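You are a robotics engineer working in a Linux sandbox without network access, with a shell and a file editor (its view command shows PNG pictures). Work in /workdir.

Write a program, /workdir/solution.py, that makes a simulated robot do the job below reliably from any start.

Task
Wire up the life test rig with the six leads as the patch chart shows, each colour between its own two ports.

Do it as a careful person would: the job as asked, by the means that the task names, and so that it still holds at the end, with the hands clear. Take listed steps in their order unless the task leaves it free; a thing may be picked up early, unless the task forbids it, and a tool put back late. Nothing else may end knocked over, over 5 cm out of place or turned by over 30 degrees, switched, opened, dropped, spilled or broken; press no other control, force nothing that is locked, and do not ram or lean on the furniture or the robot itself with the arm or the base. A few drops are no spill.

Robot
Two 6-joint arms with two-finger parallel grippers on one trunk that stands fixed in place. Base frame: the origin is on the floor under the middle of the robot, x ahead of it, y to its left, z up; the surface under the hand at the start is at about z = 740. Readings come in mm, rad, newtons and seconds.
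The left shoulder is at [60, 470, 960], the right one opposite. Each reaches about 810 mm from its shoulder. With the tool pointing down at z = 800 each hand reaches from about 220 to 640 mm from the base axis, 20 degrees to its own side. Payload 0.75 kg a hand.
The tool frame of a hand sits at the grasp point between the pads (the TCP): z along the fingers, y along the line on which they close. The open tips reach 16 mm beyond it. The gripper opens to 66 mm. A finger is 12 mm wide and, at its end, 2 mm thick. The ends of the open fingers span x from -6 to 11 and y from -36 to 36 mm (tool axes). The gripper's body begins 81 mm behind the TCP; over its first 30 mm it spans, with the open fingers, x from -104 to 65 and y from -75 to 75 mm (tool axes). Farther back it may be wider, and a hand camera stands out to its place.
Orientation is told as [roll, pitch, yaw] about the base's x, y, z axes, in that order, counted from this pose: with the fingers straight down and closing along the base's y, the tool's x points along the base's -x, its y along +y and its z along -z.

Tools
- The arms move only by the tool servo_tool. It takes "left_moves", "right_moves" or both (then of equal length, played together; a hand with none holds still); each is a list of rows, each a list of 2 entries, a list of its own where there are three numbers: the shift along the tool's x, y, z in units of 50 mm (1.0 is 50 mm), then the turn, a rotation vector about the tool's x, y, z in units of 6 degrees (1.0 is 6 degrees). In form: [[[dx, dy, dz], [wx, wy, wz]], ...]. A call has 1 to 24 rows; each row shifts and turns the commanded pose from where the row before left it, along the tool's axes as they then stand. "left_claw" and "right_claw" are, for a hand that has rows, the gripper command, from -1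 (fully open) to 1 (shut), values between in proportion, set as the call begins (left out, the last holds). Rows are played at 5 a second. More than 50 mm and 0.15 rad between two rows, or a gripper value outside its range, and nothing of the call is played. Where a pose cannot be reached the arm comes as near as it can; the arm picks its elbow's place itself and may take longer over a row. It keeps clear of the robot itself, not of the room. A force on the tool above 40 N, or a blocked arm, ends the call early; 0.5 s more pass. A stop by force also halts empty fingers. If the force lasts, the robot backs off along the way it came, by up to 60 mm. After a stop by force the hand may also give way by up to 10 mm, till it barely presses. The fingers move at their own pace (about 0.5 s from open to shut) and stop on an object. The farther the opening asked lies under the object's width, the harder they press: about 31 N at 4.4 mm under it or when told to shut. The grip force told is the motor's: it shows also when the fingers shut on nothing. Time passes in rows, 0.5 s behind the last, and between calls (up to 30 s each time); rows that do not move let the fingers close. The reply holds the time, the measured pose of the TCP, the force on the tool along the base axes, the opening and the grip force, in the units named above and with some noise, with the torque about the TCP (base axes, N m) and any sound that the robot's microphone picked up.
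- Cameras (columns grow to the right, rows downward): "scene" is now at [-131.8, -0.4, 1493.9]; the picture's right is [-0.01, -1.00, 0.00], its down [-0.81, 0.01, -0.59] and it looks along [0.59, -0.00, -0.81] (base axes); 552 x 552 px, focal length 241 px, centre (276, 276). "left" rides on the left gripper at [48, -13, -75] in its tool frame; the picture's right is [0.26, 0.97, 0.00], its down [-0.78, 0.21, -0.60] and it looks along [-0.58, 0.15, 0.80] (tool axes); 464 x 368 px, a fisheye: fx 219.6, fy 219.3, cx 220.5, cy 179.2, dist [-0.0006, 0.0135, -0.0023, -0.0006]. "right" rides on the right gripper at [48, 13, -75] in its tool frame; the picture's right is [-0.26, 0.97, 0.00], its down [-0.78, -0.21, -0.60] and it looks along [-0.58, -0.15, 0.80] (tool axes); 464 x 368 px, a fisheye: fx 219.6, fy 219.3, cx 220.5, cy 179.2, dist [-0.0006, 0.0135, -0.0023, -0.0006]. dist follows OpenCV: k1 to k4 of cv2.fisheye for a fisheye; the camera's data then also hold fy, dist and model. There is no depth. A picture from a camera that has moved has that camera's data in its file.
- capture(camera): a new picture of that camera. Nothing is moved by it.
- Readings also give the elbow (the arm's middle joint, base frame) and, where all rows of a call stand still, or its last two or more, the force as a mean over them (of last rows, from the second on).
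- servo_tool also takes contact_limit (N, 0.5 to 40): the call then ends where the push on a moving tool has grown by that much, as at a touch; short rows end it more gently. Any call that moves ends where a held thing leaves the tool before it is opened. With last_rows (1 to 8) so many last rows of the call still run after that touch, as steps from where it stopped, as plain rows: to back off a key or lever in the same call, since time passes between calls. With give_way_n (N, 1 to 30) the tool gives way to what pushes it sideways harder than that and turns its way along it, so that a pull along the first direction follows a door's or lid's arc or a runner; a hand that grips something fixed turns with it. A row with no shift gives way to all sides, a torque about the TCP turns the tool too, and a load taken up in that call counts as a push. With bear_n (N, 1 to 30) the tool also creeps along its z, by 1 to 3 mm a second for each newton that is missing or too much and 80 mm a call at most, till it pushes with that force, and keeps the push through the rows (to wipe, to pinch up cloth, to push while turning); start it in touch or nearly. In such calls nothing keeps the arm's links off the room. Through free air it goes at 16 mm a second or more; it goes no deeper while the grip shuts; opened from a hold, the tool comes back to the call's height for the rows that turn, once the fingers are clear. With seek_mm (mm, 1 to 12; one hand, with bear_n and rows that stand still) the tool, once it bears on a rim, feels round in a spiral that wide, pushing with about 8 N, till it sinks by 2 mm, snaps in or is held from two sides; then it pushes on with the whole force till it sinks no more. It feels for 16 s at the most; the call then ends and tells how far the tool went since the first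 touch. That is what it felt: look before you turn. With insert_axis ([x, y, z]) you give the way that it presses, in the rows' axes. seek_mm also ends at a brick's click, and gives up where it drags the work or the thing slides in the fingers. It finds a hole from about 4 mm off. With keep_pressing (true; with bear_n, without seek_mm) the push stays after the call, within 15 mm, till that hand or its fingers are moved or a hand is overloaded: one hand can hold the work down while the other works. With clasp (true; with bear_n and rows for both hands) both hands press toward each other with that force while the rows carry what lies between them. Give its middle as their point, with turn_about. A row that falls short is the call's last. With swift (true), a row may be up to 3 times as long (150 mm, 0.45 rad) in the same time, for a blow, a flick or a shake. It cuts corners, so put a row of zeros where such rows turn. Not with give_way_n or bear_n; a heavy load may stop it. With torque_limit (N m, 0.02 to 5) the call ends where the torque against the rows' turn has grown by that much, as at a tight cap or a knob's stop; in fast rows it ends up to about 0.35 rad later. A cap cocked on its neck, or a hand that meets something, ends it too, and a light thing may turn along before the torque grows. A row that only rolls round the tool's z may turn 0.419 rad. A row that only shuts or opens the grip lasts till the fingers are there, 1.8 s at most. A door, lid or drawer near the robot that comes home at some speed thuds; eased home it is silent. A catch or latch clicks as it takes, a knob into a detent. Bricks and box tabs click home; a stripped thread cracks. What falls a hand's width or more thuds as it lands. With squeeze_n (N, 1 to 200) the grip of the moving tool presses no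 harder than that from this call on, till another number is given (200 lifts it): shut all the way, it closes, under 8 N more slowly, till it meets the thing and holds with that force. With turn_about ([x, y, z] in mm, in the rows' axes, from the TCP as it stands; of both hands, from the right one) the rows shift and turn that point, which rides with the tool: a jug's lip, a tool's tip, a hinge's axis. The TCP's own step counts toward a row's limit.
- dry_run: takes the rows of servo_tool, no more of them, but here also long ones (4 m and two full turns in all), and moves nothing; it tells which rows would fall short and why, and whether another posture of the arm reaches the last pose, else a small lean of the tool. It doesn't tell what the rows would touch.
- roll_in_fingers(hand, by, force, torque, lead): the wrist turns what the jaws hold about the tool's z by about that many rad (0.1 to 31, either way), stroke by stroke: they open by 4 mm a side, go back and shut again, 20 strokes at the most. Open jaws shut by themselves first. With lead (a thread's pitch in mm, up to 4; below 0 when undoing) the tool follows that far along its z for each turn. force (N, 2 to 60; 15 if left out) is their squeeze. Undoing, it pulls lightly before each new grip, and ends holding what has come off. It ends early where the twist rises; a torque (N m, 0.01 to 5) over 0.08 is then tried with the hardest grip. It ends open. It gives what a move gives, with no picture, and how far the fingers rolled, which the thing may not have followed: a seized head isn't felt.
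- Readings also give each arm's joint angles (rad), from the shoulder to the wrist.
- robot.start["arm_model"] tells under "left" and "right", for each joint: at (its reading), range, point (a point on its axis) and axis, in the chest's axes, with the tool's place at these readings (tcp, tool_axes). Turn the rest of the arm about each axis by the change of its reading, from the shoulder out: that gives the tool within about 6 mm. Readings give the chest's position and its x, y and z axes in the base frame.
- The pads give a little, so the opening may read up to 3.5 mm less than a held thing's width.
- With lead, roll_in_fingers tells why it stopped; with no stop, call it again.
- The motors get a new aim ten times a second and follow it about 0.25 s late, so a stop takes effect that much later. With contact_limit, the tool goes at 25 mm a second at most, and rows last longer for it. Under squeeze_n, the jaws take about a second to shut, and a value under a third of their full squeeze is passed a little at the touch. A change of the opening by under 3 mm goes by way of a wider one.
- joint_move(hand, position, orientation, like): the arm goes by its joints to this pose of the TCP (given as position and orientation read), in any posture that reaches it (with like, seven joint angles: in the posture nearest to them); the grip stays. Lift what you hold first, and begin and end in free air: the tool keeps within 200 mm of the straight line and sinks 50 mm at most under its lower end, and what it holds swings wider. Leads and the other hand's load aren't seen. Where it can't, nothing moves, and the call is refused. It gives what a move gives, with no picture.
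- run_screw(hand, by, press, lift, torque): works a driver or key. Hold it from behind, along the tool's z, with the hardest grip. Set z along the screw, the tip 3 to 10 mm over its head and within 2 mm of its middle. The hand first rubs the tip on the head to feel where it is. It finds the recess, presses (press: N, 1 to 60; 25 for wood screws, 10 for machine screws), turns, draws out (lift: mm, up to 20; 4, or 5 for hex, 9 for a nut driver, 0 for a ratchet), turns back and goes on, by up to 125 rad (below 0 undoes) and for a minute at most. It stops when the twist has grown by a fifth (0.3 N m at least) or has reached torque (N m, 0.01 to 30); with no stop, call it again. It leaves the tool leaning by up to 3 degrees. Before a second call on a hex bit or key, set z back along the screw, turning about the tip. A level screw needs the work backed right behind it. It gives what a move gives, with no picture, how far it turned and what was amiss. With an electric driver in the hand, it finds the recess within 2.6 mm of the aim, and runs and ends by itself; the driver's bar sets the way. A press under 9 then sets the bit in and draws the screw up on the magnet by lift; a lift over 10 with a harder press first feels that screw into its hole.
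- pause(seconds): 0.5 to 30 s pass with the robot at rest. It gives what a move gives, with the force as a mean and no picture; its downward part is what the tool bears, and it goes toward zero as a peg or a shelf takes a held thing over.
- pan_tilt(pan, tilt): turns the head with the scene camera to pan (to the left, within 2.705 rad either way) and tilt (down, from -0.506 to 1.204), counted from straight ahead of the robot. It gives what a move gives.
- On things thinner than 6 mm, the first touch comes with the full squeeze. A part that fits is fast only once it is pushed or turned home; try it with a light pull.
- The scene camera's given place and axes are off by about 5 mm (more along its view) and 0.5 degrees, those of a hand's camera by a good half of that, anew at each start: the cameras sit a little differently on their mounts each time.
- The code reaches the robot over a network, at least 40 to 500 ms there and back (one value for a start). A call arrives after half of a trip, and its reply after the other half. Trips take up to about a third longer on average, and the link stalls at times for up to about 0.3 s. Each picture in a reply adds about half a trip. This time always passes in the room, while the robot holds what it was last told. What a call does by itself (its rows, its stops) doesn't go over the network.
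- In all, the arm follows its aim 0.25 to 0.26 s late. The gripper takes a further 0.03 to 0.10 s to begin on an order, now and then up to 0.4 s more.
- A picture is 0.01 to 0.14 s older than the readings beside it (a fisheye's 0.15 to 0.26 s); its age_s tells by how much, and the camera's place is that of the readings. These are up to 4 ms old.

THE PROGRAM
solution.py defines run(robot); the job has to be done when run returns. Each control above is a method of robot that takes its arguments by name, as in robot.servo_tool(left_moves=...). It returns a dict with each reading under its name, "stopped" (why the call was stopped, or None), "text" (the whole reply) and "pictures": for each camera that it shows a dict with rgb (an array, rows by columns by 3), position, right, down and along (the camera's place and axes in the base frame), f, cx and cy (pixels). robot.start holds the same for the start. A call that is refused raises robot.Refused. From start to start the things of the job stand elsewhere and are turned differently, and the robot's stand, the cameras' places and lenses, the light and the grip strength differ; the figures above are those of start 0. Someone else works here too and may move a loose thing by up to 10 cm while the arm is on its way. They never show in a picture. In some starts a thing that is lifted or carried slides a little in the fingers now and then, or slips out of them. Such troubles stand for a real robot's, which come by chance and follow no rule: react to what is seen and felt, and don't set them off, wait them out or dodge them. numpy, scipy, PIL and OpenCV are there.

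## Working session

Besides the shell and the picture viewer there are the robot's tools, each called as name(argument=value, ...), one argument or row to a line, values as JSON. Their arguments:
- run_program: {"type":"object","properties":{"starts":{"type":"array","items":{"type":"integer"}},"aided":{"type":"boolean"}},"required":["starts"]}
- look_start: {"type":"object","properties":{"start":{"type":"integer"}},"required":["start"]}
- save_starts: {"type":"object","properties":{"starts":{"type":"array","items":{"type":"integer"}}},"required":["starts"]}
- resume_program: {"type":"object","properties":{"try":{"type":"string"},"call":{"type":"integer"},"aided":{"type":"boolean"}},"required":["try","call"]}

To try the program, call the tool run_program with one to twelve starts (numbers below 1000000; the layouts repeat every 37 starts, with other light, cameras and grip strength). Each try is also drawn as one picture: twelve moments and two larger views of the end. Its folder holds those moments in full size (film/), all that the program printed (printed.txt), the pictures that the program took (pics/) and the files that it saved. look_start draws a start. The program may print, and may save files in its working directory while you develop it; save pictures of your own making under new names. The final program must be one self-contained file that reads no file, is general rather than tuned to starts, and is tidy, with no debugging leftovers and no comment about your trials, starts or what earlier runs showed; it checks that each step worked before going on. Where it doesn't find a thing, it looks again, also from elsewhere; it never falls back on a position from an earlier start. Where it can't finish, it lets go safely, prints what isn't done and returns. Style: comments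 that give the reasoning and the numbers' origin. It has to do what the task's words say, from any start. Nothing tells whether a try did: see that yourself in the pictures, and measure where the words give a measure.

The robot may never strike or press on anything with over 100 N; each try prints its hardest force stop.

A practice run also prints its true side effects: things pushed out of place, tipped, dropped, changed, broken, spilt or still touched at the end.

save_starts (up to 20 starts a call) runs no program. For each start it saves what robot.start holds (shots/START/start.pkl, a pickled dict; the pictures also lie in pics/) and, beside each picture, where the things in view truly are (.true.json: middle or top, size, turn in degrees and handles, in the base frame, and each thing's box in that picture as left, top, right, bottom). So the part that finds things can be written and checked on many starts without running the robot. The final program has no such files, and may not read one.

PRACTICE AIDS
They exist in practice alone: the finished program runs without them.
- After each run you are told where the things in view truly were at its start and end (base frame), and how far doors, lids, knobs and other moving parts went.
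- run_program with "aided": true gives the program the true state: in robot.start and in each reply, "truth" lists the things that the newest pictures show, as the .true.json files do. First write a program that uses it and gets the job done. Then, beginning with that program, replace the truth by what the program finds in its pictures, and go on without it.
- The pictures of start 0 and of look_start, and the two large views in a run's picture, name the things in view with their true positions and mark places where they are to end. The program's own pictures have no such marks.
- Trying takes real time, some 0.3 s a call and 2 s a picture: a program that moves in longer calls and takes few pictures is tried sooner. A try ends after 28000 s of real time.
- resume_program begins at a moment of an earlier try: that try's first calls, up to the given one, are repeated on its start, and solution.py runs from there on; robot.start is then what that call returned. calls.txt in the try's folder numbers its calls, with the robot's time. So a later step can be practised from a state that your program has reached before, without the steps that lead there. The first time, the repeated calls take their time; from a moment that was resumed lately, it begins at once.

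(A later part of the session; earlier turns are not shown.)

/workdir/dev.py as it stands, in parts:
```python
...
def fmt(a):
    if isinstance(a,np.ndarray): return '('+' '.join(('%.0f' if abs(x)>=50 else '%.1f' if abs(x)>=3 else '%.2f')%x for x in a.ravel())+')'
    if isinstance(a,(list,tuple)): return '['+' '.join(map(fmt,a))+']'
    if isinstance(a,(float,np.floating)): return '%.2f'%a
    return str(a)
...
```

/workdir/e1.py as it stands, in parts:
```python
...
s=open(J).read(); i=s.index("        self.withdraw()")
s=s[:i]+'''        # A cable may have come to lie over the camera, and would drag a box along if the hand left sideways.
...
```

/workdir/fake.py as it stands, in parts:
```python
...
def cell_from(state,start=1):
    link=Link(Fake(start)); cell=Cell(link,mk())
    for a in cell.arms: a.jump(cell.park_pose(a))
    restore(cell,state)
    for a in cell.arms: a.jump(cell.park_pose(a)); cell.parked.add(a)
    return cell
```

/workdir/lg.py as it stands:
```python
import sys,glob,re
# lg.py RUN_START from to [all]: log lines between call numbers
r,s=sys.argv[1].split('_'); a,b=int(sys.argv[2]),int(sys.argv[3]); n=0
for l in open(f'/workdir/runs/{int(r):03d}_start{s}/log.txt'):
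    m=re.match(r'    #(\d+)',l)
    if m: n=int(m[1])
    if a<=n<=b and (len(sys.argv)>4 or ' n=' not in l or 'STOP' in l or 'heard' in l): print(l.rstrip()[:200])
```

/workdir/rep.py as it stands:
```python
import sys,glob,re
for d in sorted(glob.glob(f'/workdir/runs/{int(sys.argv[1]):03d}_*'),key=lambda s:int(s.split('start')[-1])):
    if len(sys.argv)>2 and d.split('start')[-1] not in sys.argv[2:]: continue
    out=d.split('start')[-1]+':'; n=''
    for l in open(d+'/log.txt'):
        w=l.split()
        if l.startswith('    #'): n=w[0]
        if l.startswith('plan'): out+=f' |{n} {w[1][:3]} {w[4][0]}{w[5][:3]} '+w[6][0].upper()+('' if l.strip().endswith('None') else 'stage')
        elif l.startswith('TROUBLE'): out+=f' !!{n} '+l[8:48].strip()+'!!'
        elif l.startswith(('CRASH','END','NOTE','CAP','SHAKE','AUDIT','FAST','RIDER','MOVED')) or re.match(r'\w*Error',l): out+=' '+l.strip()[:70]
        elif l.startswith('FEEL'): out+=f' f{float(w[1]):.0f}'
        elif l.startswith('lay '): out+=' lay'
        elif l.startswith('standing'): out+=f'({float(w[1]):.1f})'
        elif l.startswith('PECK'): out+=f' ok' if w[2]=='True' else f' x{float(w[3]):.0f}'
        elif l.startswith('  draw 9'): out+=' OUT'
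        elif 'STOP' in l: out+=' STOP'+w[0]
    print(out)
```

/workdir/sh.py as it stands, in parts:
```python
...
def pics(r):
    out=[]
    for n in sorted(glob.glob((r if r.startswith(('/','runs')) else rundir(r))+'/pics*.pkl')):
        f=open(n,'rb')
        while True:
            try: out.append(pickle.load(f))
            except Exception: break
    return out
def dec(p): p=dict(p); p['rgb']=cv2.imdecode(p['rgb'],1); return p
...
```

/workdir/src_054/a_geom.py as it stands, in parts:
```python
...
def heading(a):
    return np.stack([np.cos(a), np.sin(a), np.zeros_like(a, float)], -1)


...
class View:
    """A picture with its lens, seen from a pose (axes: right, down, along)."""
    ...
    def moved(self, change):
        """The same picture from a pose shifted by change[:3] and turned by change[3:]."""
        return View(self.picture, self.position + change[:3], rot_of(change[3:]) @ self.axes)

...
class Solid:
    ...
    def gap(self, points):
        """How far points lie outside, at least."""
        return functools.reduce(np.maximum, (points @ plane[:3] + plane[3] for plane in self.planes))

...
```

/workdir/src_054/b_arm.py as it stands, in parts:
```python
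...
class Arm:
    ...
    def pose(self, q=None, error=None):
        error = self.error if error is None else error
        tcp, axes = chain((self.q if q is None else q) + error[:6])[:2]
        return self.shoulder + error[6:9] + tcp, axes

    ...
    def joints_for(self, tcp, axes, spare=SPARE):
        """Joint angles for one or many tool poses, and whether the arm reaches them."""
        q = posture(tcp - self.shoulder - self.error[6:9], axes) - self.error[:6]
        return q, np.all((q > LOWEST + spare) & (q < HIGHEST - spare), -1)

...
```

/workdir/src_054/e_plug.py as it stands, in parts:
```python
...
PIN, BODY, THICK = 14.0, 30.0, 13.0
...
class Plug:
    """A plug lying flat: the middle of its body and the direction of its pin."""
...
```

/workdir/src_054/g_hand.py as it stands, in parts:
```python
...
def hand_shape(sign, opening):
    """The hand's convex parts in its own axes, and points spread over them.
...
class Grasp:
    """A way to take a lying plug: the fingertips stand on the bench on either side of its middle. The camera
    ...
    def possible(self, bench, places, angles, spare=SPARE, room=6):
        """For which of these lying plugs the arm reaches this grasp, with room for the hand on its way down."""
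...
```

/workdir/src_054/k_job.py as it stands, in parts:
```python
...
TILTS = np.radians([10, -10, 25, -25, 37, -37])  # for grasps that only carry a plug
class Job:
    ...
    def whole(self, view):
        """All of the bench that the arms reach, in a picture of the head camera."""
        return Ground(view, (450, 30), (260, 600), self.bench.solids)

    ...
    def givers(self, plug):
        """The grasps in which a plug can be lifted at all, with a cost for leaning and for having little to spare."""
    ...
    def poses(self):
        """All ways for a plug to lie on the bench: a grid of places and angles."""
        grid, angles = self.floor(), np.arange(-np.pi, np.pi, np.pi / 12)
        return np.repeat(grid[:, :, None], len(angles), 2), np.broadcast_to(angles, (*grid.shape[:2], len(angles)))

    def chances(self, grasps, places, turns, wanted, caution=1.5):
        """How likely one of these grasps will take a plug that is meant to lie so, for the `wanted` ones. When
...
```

View /workdir/runs/054_start252/film.png

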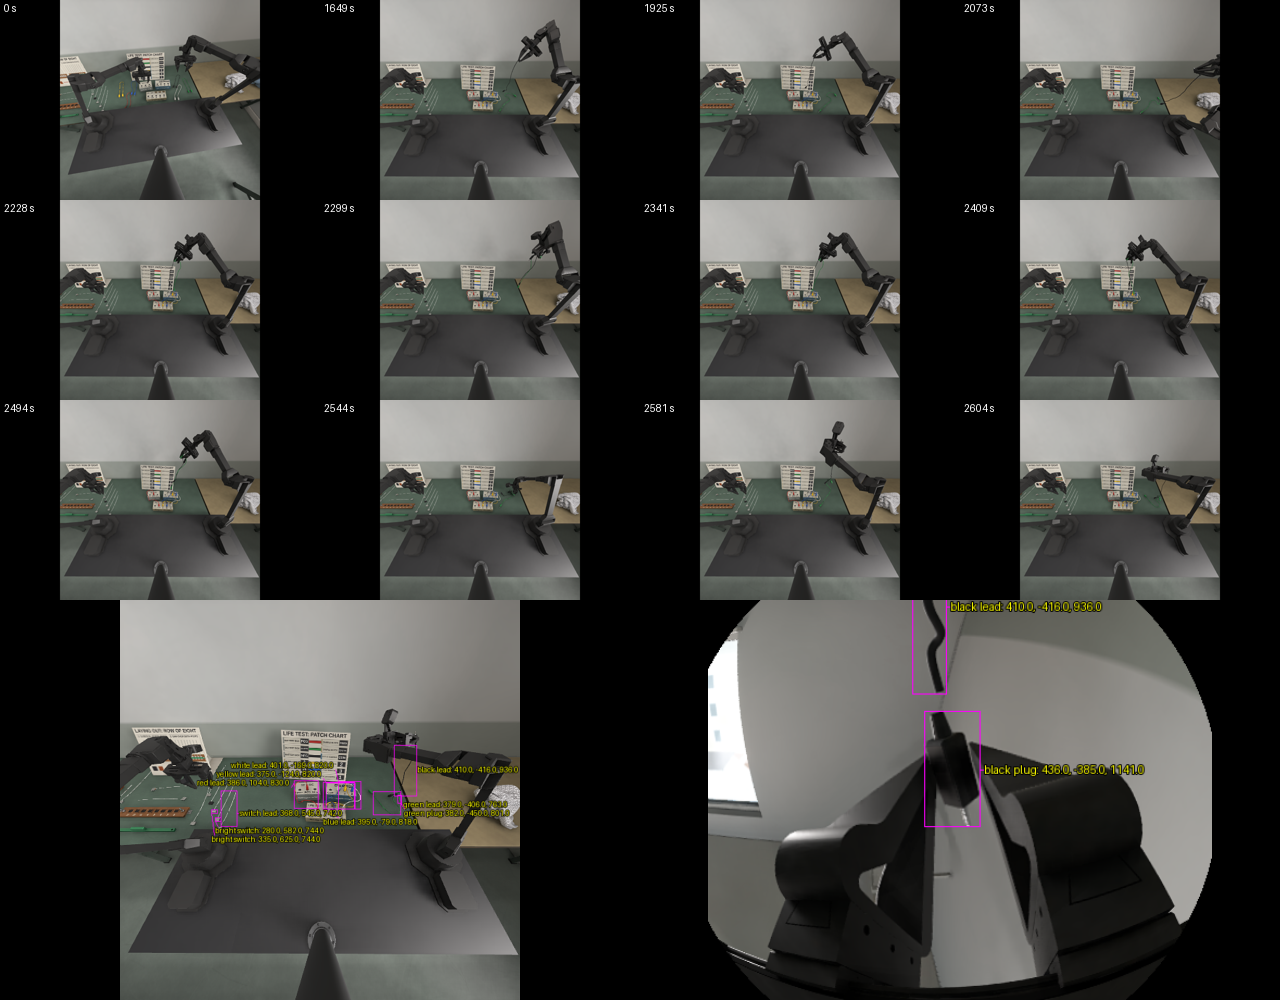

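```bash
cd /workdir && cat > t_ho.py <<'E'
from fake import *
from sh import pics,dec
import dev
class LL:
    now=''
    def keep(s): pass
    def say(s,*a): print(*map(fmt,a))
dev.L=LL()
cell=cell_from('runs/054_start252/state68.pkl',30); job=Job(cell); b=cell.bench
P=[p for p in pics('54_252') if p['cam']=='scene']; v=View(dec(P[4])).moved(cell.head_shift); job.ground=job.whole(v)
plug=Plug('black',np.array([285,-434,746.5]),3.01,1.0)
g=job.givers(plug); print([(x.arm.side,round(x.turn,1),round(x.tilt,2),round(c)) for x,c in g.items()])
places,turns=job.poses(); tips=places+(BODY/2+PIN)*heading(turns)
room=np.minimum(job.room(places),job.room(tips)); free=(room>18)&(tips[...,0]>cell.front+25)
print(places[0,0,0],places[-1,-1,0])
Lft,R=cell.arms
ch=job.chances([Grasp(Lft)],places,turns,free); lifts=[Grasp(Lft,turn,tilt) for tilt in TILTS for turn in (0,np.pi)]
ch2=0.65*job.chances(lifts,places,turns,free,1)
for turn in (0,np.pi):
  for tilt in TILTS:
    gr=Grasp(R,turn,tilt); ok=np.zeros(free.shape,bool); ok[free]=gr.possible(b,places[free],turns[free],room=8)
    ok2=np.zeros(free.shape,bool); ok2[free]=gr.possible(b,places[free],turns[free],room=-1000)
    i=np.unravel_index((np.maximum(ch,ch2)*ok).argmax(),ok.shape); j=np.unravel_index((np.maximum(ch,ch2)*ok2).argmax(),ok.shape)
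    print(round(turn,1),round(tilt,2),ok.sum(),(ch*ok).max().round(2),(ch2*ok).max().round(2),places[i],turns[i].round(2),'| no room check',(np.maximum(ch,ch2)*ok2).max().round(2),places[j],turns[j].round(2))
E
python t_ho.py
```

```text
[('right', 0, np.float64(0.17), 7), ('right', 0, np.float64(0.44), 17), ('right', 0, np.float64(0.65), 26), ('right', 3.1, np.float64(-0.17), 257)]
[546.93 401.83 746.5 ] [ 226.93 -438.17  746.5 ]
0 0.17 3332 0.0 0.0 [546.93 401.83 746.5 ] -3.14 | no room check 0.21 [226.93 101.83 746.5 ] 0.26
0 -0.17 3224 0.0 0.0 [546.93 401.83 746.5 ] -3.14 | no room check 0.29 [226.93 121.83 746.5 ] -2.09
0 0.44 2556 0.0 0.0 [546.93 401.83 746.5 ] -3.14 | no room check 0.65 [286.93 141.83 746.5 ] 1.05
0 -0.44 2505 0.0 0.0 [546.93 401.83 746.5 ] -3.14 | no room check 0.8 [286.93 141.83 746.5 ] -2.09
0 0.65 2243 0.0 0.0 [546.93 401.83 746.5 ] -3.14 | no room check 0.65 [306.93 161.83 746.5 ] 1.31
0 -0.65 2241 0.0 0.0 [546.93 401.83 746.5 ] -3.14 | no room check 0.92 [286.93 181.83 746.5 ] -2.09
3.1 0.17 3376 0.0 0.0 [546.93 401.83 746.5 ] -3.14 | no room check 0.29 [226.93 121.83 746.5 ] -2.09
3.1 -0.17 3142 0.0 0.0 [546.93 401.83 746.5 ] -3.14 | no room check 0.21 [226.93 101.83 746.5 ] 0.26
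3.1 0.44 2674 0.0 0.0 [546.93 401.83 746.5 ] -3.14 | no room check 0.8 [286.93 141.83 746.5 ] -2.09
3.1 -0.44 2414 0.0 0.0 [546.93 401.83 746.5 ] -3.14 | no room check 0.65 [306.93 141.83 746.5 ] 1.31
3.1 0.65 2381 0.0 0.0 [546.93 401.83 746.5 ] -3.14 | no room check 0.92 [286.93 181.83 746.5 ] -2.09
3.1 -0.65 2135 0.0 0.0 [546.93 401.83 746.5 ] -3.14 | no room check 0.65 [306.93 161.83 746.5 ] 1.31
```

```bash
cd /workdir && grep -n "^plan \(yellow\|blue\|red\)\|^staging" runs/054_start252/log.txt | sed -n '25,50p'; cat >> t_ho.py <<'E'
print([fmt(x.pose) for x in b.boxes])
for tilt in (0.44,0.65,0.8,0.95):
  gr=Grasp(R,0,tilt)
  for p,a in (((307,162),1.31),((287,162),1.2),((267,162),1.2),((287,182),1.2),((287,202),1.2),((267,142),1.2),((247,142),1.2)):
    p=np.array([*p,746.5]); tcp,ax=gr.pose(p,a); q,r=R.joints_for(tcp,ax)
    parts,cloud=hand_shape(1,27); cl=tcp+cloud@ax.T
    i=(np.abs(places[:,0,0,0]-p[0]).argmin(),np.abs(places[0,:,0,1]-p[1]).argmin(),np.abs(turns[0,0]-a).argmin())
    print(tilt,p[:2],q,r,[round(s.gap(cl).min()) for s in b.solids],ch[i].round(2),ch2[i].round(2))
E
python t_ho.py | tail -29
```

```text
490:staging 410.91
599:staging 178.97
692:staging 768.35
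693:plan yellow lead in counter 2 left (382 359) -3.03 0.17 0 [(267 142) -1.57 right]
731:staging 582.62
732:plan yellow lead in counter 2 right (270 137) -1.57 -0.44 0 [(507 -438) -1.83 right]
770:plan yellow lead in counter 2 right (512 -439) -1.62 0.65 0.00 None
841:plan yellow lead in sample A right (307 -364) -2.46 0.65 0.00 None
907:staging 836.76
908:plan blue lead in counter 3 left (386 221) 2.94 0.17 0 [(267 142) -1.57 right]
945:staging 579.73
946:plan blue lead in counter 3 right (266 136) -1.44 -0.44 0 [(507 -438) -1.83 right]
984:plan blue lead in counter 3 right (516 -438) -1.91 0.65 0.00 None
1070:staging 28.17
1071:plan blue lead in sample B right (334 -344) -2.43 0.17 0 [(427 -438) -1.53 right]
1098:plan blue lead in sample B right (428 -394) -1.89 0.65 0.00 None
1115:staging 11.85
1132:plan blue lead in sample B right (451 -411) -1.61 0.65 0.00 None
1203:plan red lead in battery POS left (207 321) 2.74 0.65 0.00 None
1275:plan red lead in sample FEED left (351 343) 2.09 0.65 0.00 None
1338:staging inf
1339:staging inf
1340:staging 258.94
1376:staging inf
1377:staging 274.55
1413:staging inf
['(311 -22.6 -0.05)', '(461 86 0.05)', '(452 -118 -0.08)']
0.44 [307. 162.] [1.2  1.19 0.66 0.   0.86 2.98] False [11, 37, 82, 219, 31] 0.0 0.65
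0.44 [287. 162.] [ 1.25  1.14  0.76 -0.09  0.81 -3.1 ] False [11, 58, 87, 242, 6] 0.0 0.65
0.44 [267. 162.] [ 1.28  1.11  0.83 -0.11  0.77 -3.05] False [11, 78, 103, 259, -12] 0.0 0.62
0.44 [287. 182.] [ 1.26  1.29  0.45 -0.09  0.97 -3.09] False [12, 57, 94, 243, 6] 0.01 0.65
0.44 [287. 202.] [1.27  nan  nan  nan  nan  nan] False [12, 56, 114, 245, 6] 0.03 0.65
0.44 [267. 142.] [ 1.27  1.02  1.01 -0.1   0.68 -3.06] False [0, 79, 97, 258, -12] 0.0 0.62
0.44 [247. 142.] [ 1.3   0.99  1.06 -0.13  0.66 -3.01] False [0, 99, 112, 275, -23] 0.0 0.25
0.65 [307. 162.] [1.19 1.04 1.04 0.13 0.42 2.86] True [-19, 40, 64, 214, 26] 0.0 0.65
0.65 [287. 162.] [ 1.25  1.01  1.1  -0.12  0.38 -3.06] False [-1, 66, 88, 240, -2] 0.0 0.65
0.65 [267. 162.] [ 1.28  0.99  1.15 -0.19  0.36 -2.97] False [-1, 86, 103, 258, -18] 0.0 0.62
0.65 [287. 182.] [ 1.26  1.09  0.95 -0.13  0.46 -3.04] False [3, 65, 94, 242, -2] 0.01 0.65
0.65 [287. 202.] [ 1.27  1.18  0.75 -0.13  0.56 -3.04] False [4, 64, 99, 243, -2] 0.03 0.65
0.65 [267. 142.] [ 1.27  0.93  1.28 -0.19  0.29 -2.97] False [-7, 87, 97, 256, -18] 0.0 0.62
0.65 [247. 142.] [ 1.31  0.91  1.31 -0.28  0.28 -2.86] False [2, 107, 115, 274, -35] 0.0 0.25
0.8 [307. 162.] [1.18 1.01 1.2  0.54 0.17 2.45] False [-22, 44, 64, 209, 23] 0.0 0.65
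0.8 [287. 162.] [ 1.25  0.98  1.26 -0.29  0.11 -2.89] False [-8, 72, 88, 236, -6] 0.0 0.65
0.8 [267. 162.] [ 1.29  0.96  1.3  -0.58  0.1  -2.57] False [-9, 92, 103, 253, -26] 0.0 0.62
0.8 [287. 182.] [ 1.26  1.04  1.13 -0.26  0.18 -2.92] False [-1, 71, 94, 237, -6] 0.01 0.65
0.8 [287. 202.] [ 1.27  1.11  0.97 -0.23  0.26 -2.94] False [0, 70, 99, 239, -6] 0.03 0.65
0.8 [267. 142.] [ 1.28  0.91  1.41 -1.06  0.05 -2.11] False [-15, 93, 99, 252, -26] 0.0 0.62
0.8 [247. 142.] [ 1.32  0.9   1.44 -1.47  0.07 -1.67] False [2, 113, 119, 269, -40] 0.0 0.25
0.95 [307. 162.] [1.18 1.   1.31 2.24 0.16 0.74] False [-22, 48, 64, 203, 21] 0.0 0.65
0.95 [287. 162.] [ 1.25  0.98  1.36 -3.    0.14 -0.18] False [-17, 77, 88, 231, -9] 0.0 0.65
0.95 [267. 162.] [ 1.29  0.97  1.4  -2.84  0.17 -0.31] False [-11, 97, 105, 248, -29] 0.0 0.62
0.95 [287. 182.] [ 1.27  1.03  1.24 -2.72  0.08 -0.45] False [-11, 76, 93, 232, -9] 0.01 0.65
0.95 [287. 202.] [ 1.28  1.09  1.11 -1.72  0.05 -1.45] False [-5, 75, 99, 233, -9] 0.03 0.65
0.95 [267. 142.] [ 1.28  0.92  1.5  -2.98  0.23 -0.18] False [-14, 98, 103, 247, -29] 0.0 0.62
0.95 [247. 142.] [ 1.32  0.91  1.53 -2.86  0.25 -0.27] False [-11, 118, 123, 264, -48] 0.0 0.25
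```

```bash
cd /workdir && python rep.py 54 236 249 251 | fold -w 250; python st_home.py 54
```

```text
236: |#43 bla bNEG Rstage |#68 bla bNEG Lstage |#94 bla bNEG L f2 ok(0.3) |#134 bla cCOM Lstage |#155 bla cCOM L f1 ok(0.6) |#191 whi c1 R f-2 ok(0.4) |#231 whi sC Rstage |#251 whi sC R f-2 ok(0.6) |#290 yel c2 Lstage |#318 yel c2 Rstage |#343 yel c2
 R f-2 ok(-0.0) |#393 yel sA Rstage !!#405 the plug lies otherwise than it seemed!! |#410 yel sA Rstage !!#417 the plug is gone!! |#422 yel sA Rstage STOP#440 !!#441 stopped in row 17 (right hand): the forc!! lay STOP#444 !!#445 laying stopped in row
 9 (right hand): th!! lay MOVED sample 0.72 (-5.0 -17.5 -0.09) |#489 yel sA R f-2 ok(-0.5) |#527 blu c3 Lstage |#554 blu c3 Rstage |#579 blu c3 R f-2 ok(0.9) |#622 blu sB R f-2 ok(-0.3) |#659 red bPOS L f0 ok(-0.0) |#700 red sFEE L f-2 x9 f-0 ok(0.6)
 |#767 gre bEAR Rstage |#792 gre bEAR Lstage |#818 gre bEAR L f1 ok(-0.1) |#859 gre sEAR Lstage |#879 gre sEAR L f1 ok(0.1) END 12 t 1377.30 cpu 61.75
249: |#42 bla bNEG Rstage |#71 bla bNEG L f-2 ok(-0.1) |#110 bla cCOM Lstage |#130 bla cCOM L f-1 x0 ok(-0.2) |#173 whi c1 R f-2 ok(0.6) |#213 whi sC Rstage |#233 whi sC Rstage |#254 whi sC R f-0 ok(0.5) |#293 yel c2 Lstage |#319 yel c2 Lstage |#346 
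yel c2 R f-2 ok(1.0) |#402 yel sA R f-0 ok(0.5) |#442 blu c3 Lstage |#468 blu c3 Lstage |#495 blu c3 R f-1 ok(-1.0) STOP#534 STOP#537 STOP#539 STOP#542 STOP#544 STOP#545 STOP#547 STOP#549 STOP#550 STOP#552 !!#553 stopped in row 4 (right hand): the fo
rce!! STOP#554 STOP#556 STOP#558 STOP#559 MOVED sample 0.67 (-7.5 -12.5 -0.06) AUDIT white lead in sample C 0.98 |#593 blu sB R f-3 ok(0.1) MOVED counter 0.49 (-25.0 -12.5 0.18) |#658 red bPOS L f-1 ok(0.3) |#701 red sFEE Lstage |#721 red sFEE L f-1 
ok(-0.0) |#761 gre bEAR Rstage |#788 gre bEAR L f-0 ok(-0.6) |#831 gre sEAR L f-1 ok(-0.2) |#868 whi sC Rstage |#888 whi sC R f-3 ok(0.3) END 12 t 1291.50 cpu 63.38
251: |#43 bla bNEG Rstage |#71 bla bNEG Lstage |#95 bla bNEG L lay |#125 bla bNEG L f1 ok(0.5) |#163 bla cCOM Lstage |#184 bla cCOM Rstage |#206 bla cCOM Rstage |#227 bla cCOM Rstage |#248 bla cCOM R f-1 ok(-0.6) |#285 whi c1 R f-1 ok(0.5) |#325 whi 
sC Rstage |#345 whi sC R f-1 ok(0.7) |#383 yel c2 Lstage |#411 yel c2 R f-2 ok(0.3) |#453 yel sA R f-1 ok(1.1) |#504 blu c3 Lstage |#531 blu c3 Rstage |#556 blu c3 R f1 ok(-0.0) |#594 blu sB R f-2 ok(0.7) |#633 red bPOS L f-1 ok(0.0) |#671 red sFEE L
 f-0 ok(-0.1) |#714 gre bEAR Rstage |#740 gre bEAR Lstage STOP#759 |#768 gre bEAR L lay |#798 gre bEAR L f-0 x-0 x-0 x-0 f1 x-0 x-0 x0 f-6 ok(0.9) |#872 gre sEAR Lstage |#892 gre sEAR L f-1 x1 ok(-0.2) END 12 t 1342.50 cpu 56.33
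142
standing fsnap dsnap dpeck drest slid lean contrast offx
[[-1.18  6.   11.6  11.69 12.   -0.7  -0.34  3.67 -3.6 ]
 [-0.62  8.46 12.1  12.97 12.9  -0.5  -0.22  4.31 -1.67]
 [-0.35  9.   12.7  13.34 13.3  -0.3  -0.12  4.53 -1.12]
 [ 0.08  9.   13.5  13.74 13.8   0.1   0.    5.04 -0.18]
 [ 0.64 12.   13.9  14.13 14.2   0.5   0.07  5.63  0.62]
 [ 0.97 15.   14.2  14.85 14.62  0.7   0.12  6.15  1.81]
 [ 2.14 15.   15.1  15.36 15.4   0.7   0.15  6.44  3.2 ]]
054_start223 89 yel sA True 0.57 9.0 13.1 13.21 12.9 0.5 -0.03 4.76 0.13
054_start223 119 blu sB True 0.32 15.0 13.2 13.25 13.6 0.1 -0.09 5.22 -0.64
054_start227 47 whi c1 True 0.58 12.0 12.7 12.95 13.0 0.4 0.14 4.71 -1.82
054_start227 56 whi sC True 0.71 9.0 13.0 13.03 13.5 -0.2 -0.06 5.4 -0.89
054_start236 153 red sFEED True 0.58 15.0 13.1 13.13 13.3 0.1 0.09 4.59 -1.34
054_start239 70 whi c1 True 0.95 15.0 12.8 13.14 12.9 0.1 -0.07 5.26 -1.1
054_start245 64 whi sC True 2.14 12.0 11.6 11.69 12.0 -0.1 0.0 4.78 0.4
054_start245 65 whi sC False 1.72 12.0 11.6 11.69 12.0 0.3 -0.09 4.55 2.17
054_start249 74 yel c2 True 1.04 15.0 12.8 13.12 13.2 -0.2 0.13 4.75 -0.2
054_start251 91 yel sA True 1.1 12.0 12.1 12.77 12.9 -0.0 0.15 5.58 -1.05
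054_start252 81 whi c1 True 0.77 9.0 12.2 12.98 12.9 0.3 -0.03 5.31 -0.88
054_start252 134 blu c3 True 0.64 15.0 13.0 13.19 13.3 0.1 0.12 5.04 -1.07
```

```bash
cd /workdir && cat crop.py big.py; sed -n 1,40p sh.py; python lg.py 54_236 420 470 all | cut -c1-200
```

```text
# crops round the held plug, with the fitted outline: crop.py 43_87 95 96 ...
import sys,cv2,numpy as np
from sh import pics,dec
from dev import *
from sheet import sheet
ims=[]
for a in sys.argv[1:]:
    if '_' in a: P=pics(a); r=a; continue
    for i in (range(*map(int,a.split(':'))) if ':' in a else [int(a)]):
        p=dec(P[i])
        if not p.get('extra'): continue
        v=View(p,*p['view']); col,tcp,axes,tip,lean=p['extra']; c=v.pixels(tcp+axes@np.array([14,0,18])); w=75; S=2.4
        im=cv2.resize(cv2.getRectSubPix(p['rgb'],(2*w,2*w),(float(c[0]),float(c[1]))),None,fx=S,fy=S,interpolation=cv2.INTER_CUBIC)
        im=(255*(im/255.)**0.75).astype(np.uint8)
        q=((v.pixels(tcp+axes@tip)-c+w)*S).astype(int); cv2.circle(im,(int(q[0]),int(q[1])),2,(255,0,255),-1)
        im=np.ascontiguousarray(im[::-1,::-1])
        t=[t for t in p['truth'] or [] if t['name']==col+' plug' and norm(np.subtract(t['centre'],tcp))<40]
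        cv2.putText(im,f"{r} {i} l{lean-LEAN:.2f} "+(f"tilt{t[0]['tilt']} z{t[0]['centre'][2]:.0f}" if t else ''),(5,14),0,0.5,(0,255,255),2); ims.append(im)
        if t: print(i,fmt((np.array(t[0]['centre'])-tcp)@axes),t[0]['tilt'],'model',fmt(tip-29*Grip.frame(lean)[0]),'%.0f'%np.degrees(np.arccos(-(axes@Grip.frame(lean)[0])[2])),p['state'][p['cam']+'_grasp_force'])
sheet(ims,5)
import sys,cv2,numpy as np
from sh import pics,dec
from sheet import sheet
from lib0 import project
P=pics(sys.argv[1]); ims=[]
for i in map(int,sys.argv[2:]):
    p=dec(P[i]); im=p['rgb']
    if p['cam']=='scene':
        c=project(p,[450,0,880]).astype(int); im=cv2.resize(im[c[1]-55:c[1]+55,c[0]-70:c[0]+70],(600,472),interpolation=cv2.INTER_CUBIC)
    else: im=cv2.resize(im[::-1,::-1],(600,472))
    cv2.putText(im,str(i),(5,14),0,0.5,(255,255,0),2); ims.append(im)
sheet(ims,3)
import sys,glob,pickle,cv2,numpy as np
from sheet import sheet
def rundir(r):
    if '_' in r: a,b=r.split('_'); return f'/workdir/runs/{int(a):03d}_start{b}'
    return glob.glob(f'/workdir/runs/{int(r):03d}_*')[0]
def pics(r):
    out=[]
    for n in sorted(glob.glob((r if r.startswith(('/','runs')) else rundir(r))+'/pics*.pkl')):
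        f=open(n,'rb')
        while True:
            try: out.append(pickle.load(f))
            except Exception: break
    return out
def dec(p): p=dict(p); p['rgb']=cv2.imdecode(p['rgb'],1); return p
if __name__=='__main__':
    from lib0 import project
    sc=float(sys.argv[1]); cols=int(sys.argv[2]); ims=[]
    for a in sys.argv[3:]:
        if '_' in a: P=pics(a); r=a; continue
        for i in (range(*map(int,a.split(':'))) if ':' in a else [int(a)]):
            if i>=len(P): break
            p=dec(P[i]); im=p['rgb']
            if p['cam']=='scene':
                c=project(p,[400,50,780]).astype(int); im=cv2.resize(im[c[1]-95:c[1]+55,c[0]-95-30:c[0]+95+30],(464,int(464*150/250)),interpolation=cv2.INTER_CUBIC)
            else: im=im[::-1,::-1]
            im=cv2.resize(im,None,fx=sc,fy=sc,interpolation=cv2.INTER_CUBIC)
            cv2.putText(im,f"{r} {i%len(P)} {p['cam'][0]} {p['tag']}",(5,14),0,0.5,(255,255,0),2); ims.append(im)
    sheet(ims,cols)
    #420 [644.9] r n=23 (449 -104 880) F (2.00 2.00 4.0) op 65.70
    #421 [645.8] r n=1 (449 -104 879) F (2.00 2.00 5.0) op 65.70
    #422 pic 90 right inspect
inspect right (441 -133 746) [[(432 -138) -1.19 0.62] [(518 -209) 3.12 0.35]]
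staging 52.03
plan yellow lead in sample A right (432 -138) -1.19 -0.17 0 [(385 -338) -1.97 right]
    #423 [650.3] r n=15 (428 -137 802) F (2.00 -0.00 4.0) op 42.90
    #424 [651.2] r n=1 (428 -137 801) F (2.00 2.00 5.0) op 42.90
    #425 pic 91 right hover
hover [[(-8.2 6.4) -2.72 0.80]]
    #426 [657.0] r n=24 (426 -128 937) F (-9.0 -11.0 -3.0) op 42.90
    #427 [659.0] r n=6 (425 -125 796) F (1.00 3.0 5.0) op 42.90
    #428 [659.9] r n=1 (425 -125 795) F (2.00 2.00 4.0) op 42.90
    #429 pic 92 right hover
hover [[(-7.0 1.99) -0.07 0.81]]
gaps (inf inf) inf True
    #430 [661.5] r n=2 (432 -136 776) F (-6.0 -6.0 4.0) op 26.50
    #431 [662.5] r n=2 (429 -132 764) F (-5.0 -7.0 4.0) op 26.50
    #432 [663.8] r n=3 (430 -130 758) F (-12.0 -10.0 13.0) op 27.50
    #433 [664.6] r n=1 (430 -130 758) F (2.00 2.00 7.0) op 27.00
touch (1.97 -1.01 -0.02)
    #434 [665.7] r n=1 (430 -131 758) F (-6.0 -7.0 4.0) op 16.10
    #435 [666.8] r n=1 (429 -131 758) F (4.0 5.0 8.0) op 27.90
    #436 [668.0] r n=3 (428 -135 767) F (2.00 3.0 -7.0) op 27.00
    #437 [670.1] r n=6 (432 -131 762) F (-6.0 -4.0 5.0) op 27.00
    #438 [671.1] r n=1 (431 -132 760) F (-11.0 -11.0 4.0) op 17.00
    #439 [672.2] r n=2 (431 -130 798) F (2.00 3.0 -7.0) op 17.00
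    #440 [676.1] r n=24 (399 -198 919) F (-8.0 -3.0 -5.0) op 17.00 STOP stopped in row 17 (right hand): the force on the tool passed its limit at 40 N (the readings are from after th
travel stopped stopped in row 17 (right hand): the force on the tool passed its limit at 40 N (the readings are from after the stop); the commanded pose is now the measured one
    #441 [679.0] r n=11 (436 -135 805) F (-10.0 -10.0 2.00) op 17.00
TROUBLE stopped in row 17 (right hand): the force on the tool passed its limit at 40 N (the readings are from after the stop); the commanded pose is now the measured one
staging 81.53
lay (325 -258) -3.18
adrift
    #442 [681.2] r n=6 (435 -135 944) F (1.00 -0.00 -7.0) op 17.00
    #443 [682.1] r n=0 (434 -136 942) F (1.00 2.00 5.0) op 17.00
    #444 [684.5] r n=15 (380 -196 917) F (-3.0 -0.00 -7.0) op 17.10 STOP stopped in row 9 (right hand): the force on the tool passed its limit at 40 N (the readings are from after the
travel stopped stopped in row 9 (right hand): the force on the tool passed its limit at 40 N (the readings are from after the stop); the commanded pose is now the measured one
    #445 [686.5] r n=7 (432 -136 938) F (-12.0 -13.0 -3.0) op 17.00
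TROUBLE laying stopped in row 9 (right hand): the force on the tool passed its limit at 40 N (the readings are from after the stop); the commanded pose is now the measured one
staging 98.05
lay (425 -358) -2.13
adrift
    #446 [687.7] r n=1 (432 -135 938) F (-10.0 -12.0 -3.0) op 17.00
    #447 [688.6] r n=0 (432 -135 936) F (1.00 0.00 3.0) op 17.00
    #448 [694.1] r n=24 (442 -317 798) F (4.0 -1.00 4.0) op 16.40
    #449 [695.3] r n=3 (422 -359 780) F (10.0 3.0 -7.0) op 16.40
    #450 [696.8] r n=4 (419 -360 764) F (2.00 2.00 5.0) op 16.40
    #451 [698.1] r n=3 (419 -360 758) F (-18.0 -8.0 21.0) op 12.50
    #452 [698.9] r n=1 (419 -360 758) F (-0.00 -1.00 8.0) op 12.50
touch (1.20 -1.13 -0.79)
    #453 [699.8] r n=1 (420 -361 758) F (2.00 0.00 0.00) op 26.80
    #454 [701.2] r n=4 (420 -359 801) F (-1.00 -1.00 -8.0) op 26.80
    #455 pic 93 scene laid
== yellow
    #456 [704.9] r n=14 (287 -492 1023) F (10.0 -0.00 2.00) op 26.80
    #457 pic 94 scene
MOVED sample 0.72 (-5.0 -17.5 -0.09)
    #458 [709.3] l n=16 (381 35.9 939) F (-8.0 15.0 -1.00) op 65.70
    #459 [710.1] l n=1 (382 34.1 940) F (-10.0 16.0 -3.0) op 65.70
    #460 pic 95 left survey
survey 15
    #461 [713.0] l n=8 (553 157 956) F (-21.0 13.0 -6.0) op 65.70
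    #462 [713.9] l n=1 (553 157 956) F (-20.0 13.0 -6.0) op 65.70
    #463 pic 96 left survey
survey 12
    #464 [718.1] l n=15 (462 63 914) F (3.0 -4.0 3.0) op 65.70
    #465 [718.9] l n=1 (461 63 913) F (3.0 -5.0 3.0) op 65.70
    #466 pic 97 left survey
survey 16
    #467 [724.9] l n=24 (401 127 924) F (12.0 -9.0 -4.0) op 65.70
    #468 [726.2] l n=3 (398 130 902) F (2.00 -1.00 5.0) op 65.70
    #469 [727.0] l n=1 (398 130 901) F (3.0 -0.00 5.0) op 65.70
    #470 pic 98 left survey
survey 23
```

```bash
cd /workdir && python lg.py 54_236 340 422 | cut -c1-200 | grep -v "sight\|FEEL"; python sh.py 0.9 4 54_236 73:77 78 80 81 82 83 85 86 87 90 91 92 94
```

```text
    #340 pic 67 scene laid
== yellow
    #343 pic 68 right inspect
inspect right (305 -138 746) [[(302 -141) 2.10 0.98] [(328 -194) -1.21 0.31]]
plan yellow lead in counter 2 right (302 -141) 2.10 0.65 0.00 None
    #346 pic 69 right hover
hover [[(1.27 0.88) 0.00 0.97]]
gaps (inf inf) (inf inf) False
touch (-0.26 -1.01 -2.63)
    #354 pic 70 right grip
grip (26.8 -0.00 29.1) (25.9 -1.57 30.0) -0.09 11.90
insert (0.82 0.77 1.35 -1.01 0.74 1.66)
land at (335 -351 746) (365 -318 746)
hang (0.50 0.25 1.18 1.59 1.94 1.59) tail (0.57 -0.34 -0.75) twist 0.63 0.00
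    #356 pic 71 scene hang
hang (0.17 -0.31 1.44 0.59 2.03 0.83) tail (0.81 -0.51 0.29) twist 0.52 0.00
    #358 pic 72 scene hang
rider 0.00
    #359 [548.6] r n=24 (553 -103 848) F (2.00 2.00 4.0) op 11.90  [heard: thud]
    #361 pic 73 right yellow
  miss (0.55 -3.0) 10.09
  miss (-1.25 -0.24) 10.04
  entry (-0.57 10.6 -0.76) -9.04
    #365 pic 74 right yellow
  miss (-2.84 10.9) -0.00
  miss (-1.62 0.00) 8.80
  miss (1.21 0.35) 12.45
  miss (0.31 0.10) 11.33
  entry (-0.76 0.35 -2.79) -9.04
  push 6.00 (-0.59 0.32 -8.5)
    #371 [564.6] r n=2 (549 -114 823) F (0.00 -1.00 12.0) op 11.90  [heard: snap]
  push 9.00 (-0.79 0.17 -13.7)
  push 11.00 (-0.39 0.35 -13.9)
PECK 13.87 True 13.87 seen (-0.81 0.21 -2.79) (0.00 0.00 0.00) 0
    #375 pic 75 right yellow
standing -0.03
== yellow
    #382 pic 76 right inspect
inspect right (365 -318 746) []
    #384 pic 77 scene
scene yellow [[(477 -129) -0.06 0.72] [(540 -483) 0.02 0.40]]
    #387 pic 78 right inspect
inspect right (477 -129 746) [[(536 -206) -0.68 0.39] [(475 -126) 2.14 0.36]]
    #390 pic 79 right inspect
inspect right (540 -483 746) []
    #393 pic 80 right inspect
inspect right (523 -199 746) [[(476 -121) 1.93 0.77] [(531 -198) -0.68 0.39] [(607 -214) -3.13 0.34] [(558 -205) -0.35 0.32]]
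staging 342.46
plan yellow lead in sample A right (476 -121) 1.93 -0.17 0 [(385 -338) -2.49 right]
    #396 pic 81 right hover
hover [[(-6.9 10.4) -0.06 0.81]]
    #399 pic 82 right hover
hover [[(3.1 12.3) -0.07 0.82]]
    #402 pic 83 right hover
hover [[(0.02 12.3) 0.08 0.82]]
    #405 pic 84 right hover
hover [[(2.60 9.8) 0.06 0.83]]
TROUBLE the plug lies otherwise than it seemed
== yellow
    #407 pic 85 scene
scene yellow [[(440 -134) 0.04 0.64] [(543 -483) 0.02 0.40]]
    #410 pic 86 right inspect
inspect right (440 -134 746) [[(431 -137) -1.19 0.61] [(518 -209) 3.12 0.37]]
staging 40.51
plan yellow lead in sample A right (431 -137) -1.19 0.17 0 [(365 -318) -2.39 right]
    #413 pic 87 right hover
hover [[(-4.9 7.1) -2.72 0.83]]
    #417 pic 88 right hover
hover []
TROUBLE the plug is gone
== yellow
    #419 pic 89 scene
scene yellow [[(441 -133) 0.01 0.64] [(530 -482) 2.99 0.38]]
    #422 pic 90 right inspect
inspect right (441 -133 746) [[(432 -138) -1.19 0.62] [(518 -209) 3.12 0.35]]
staging 52.03
plan yellow lead in sample A right (432 -138) -1.19 -0.17 0 [(385 -338) -1.97 right]
```

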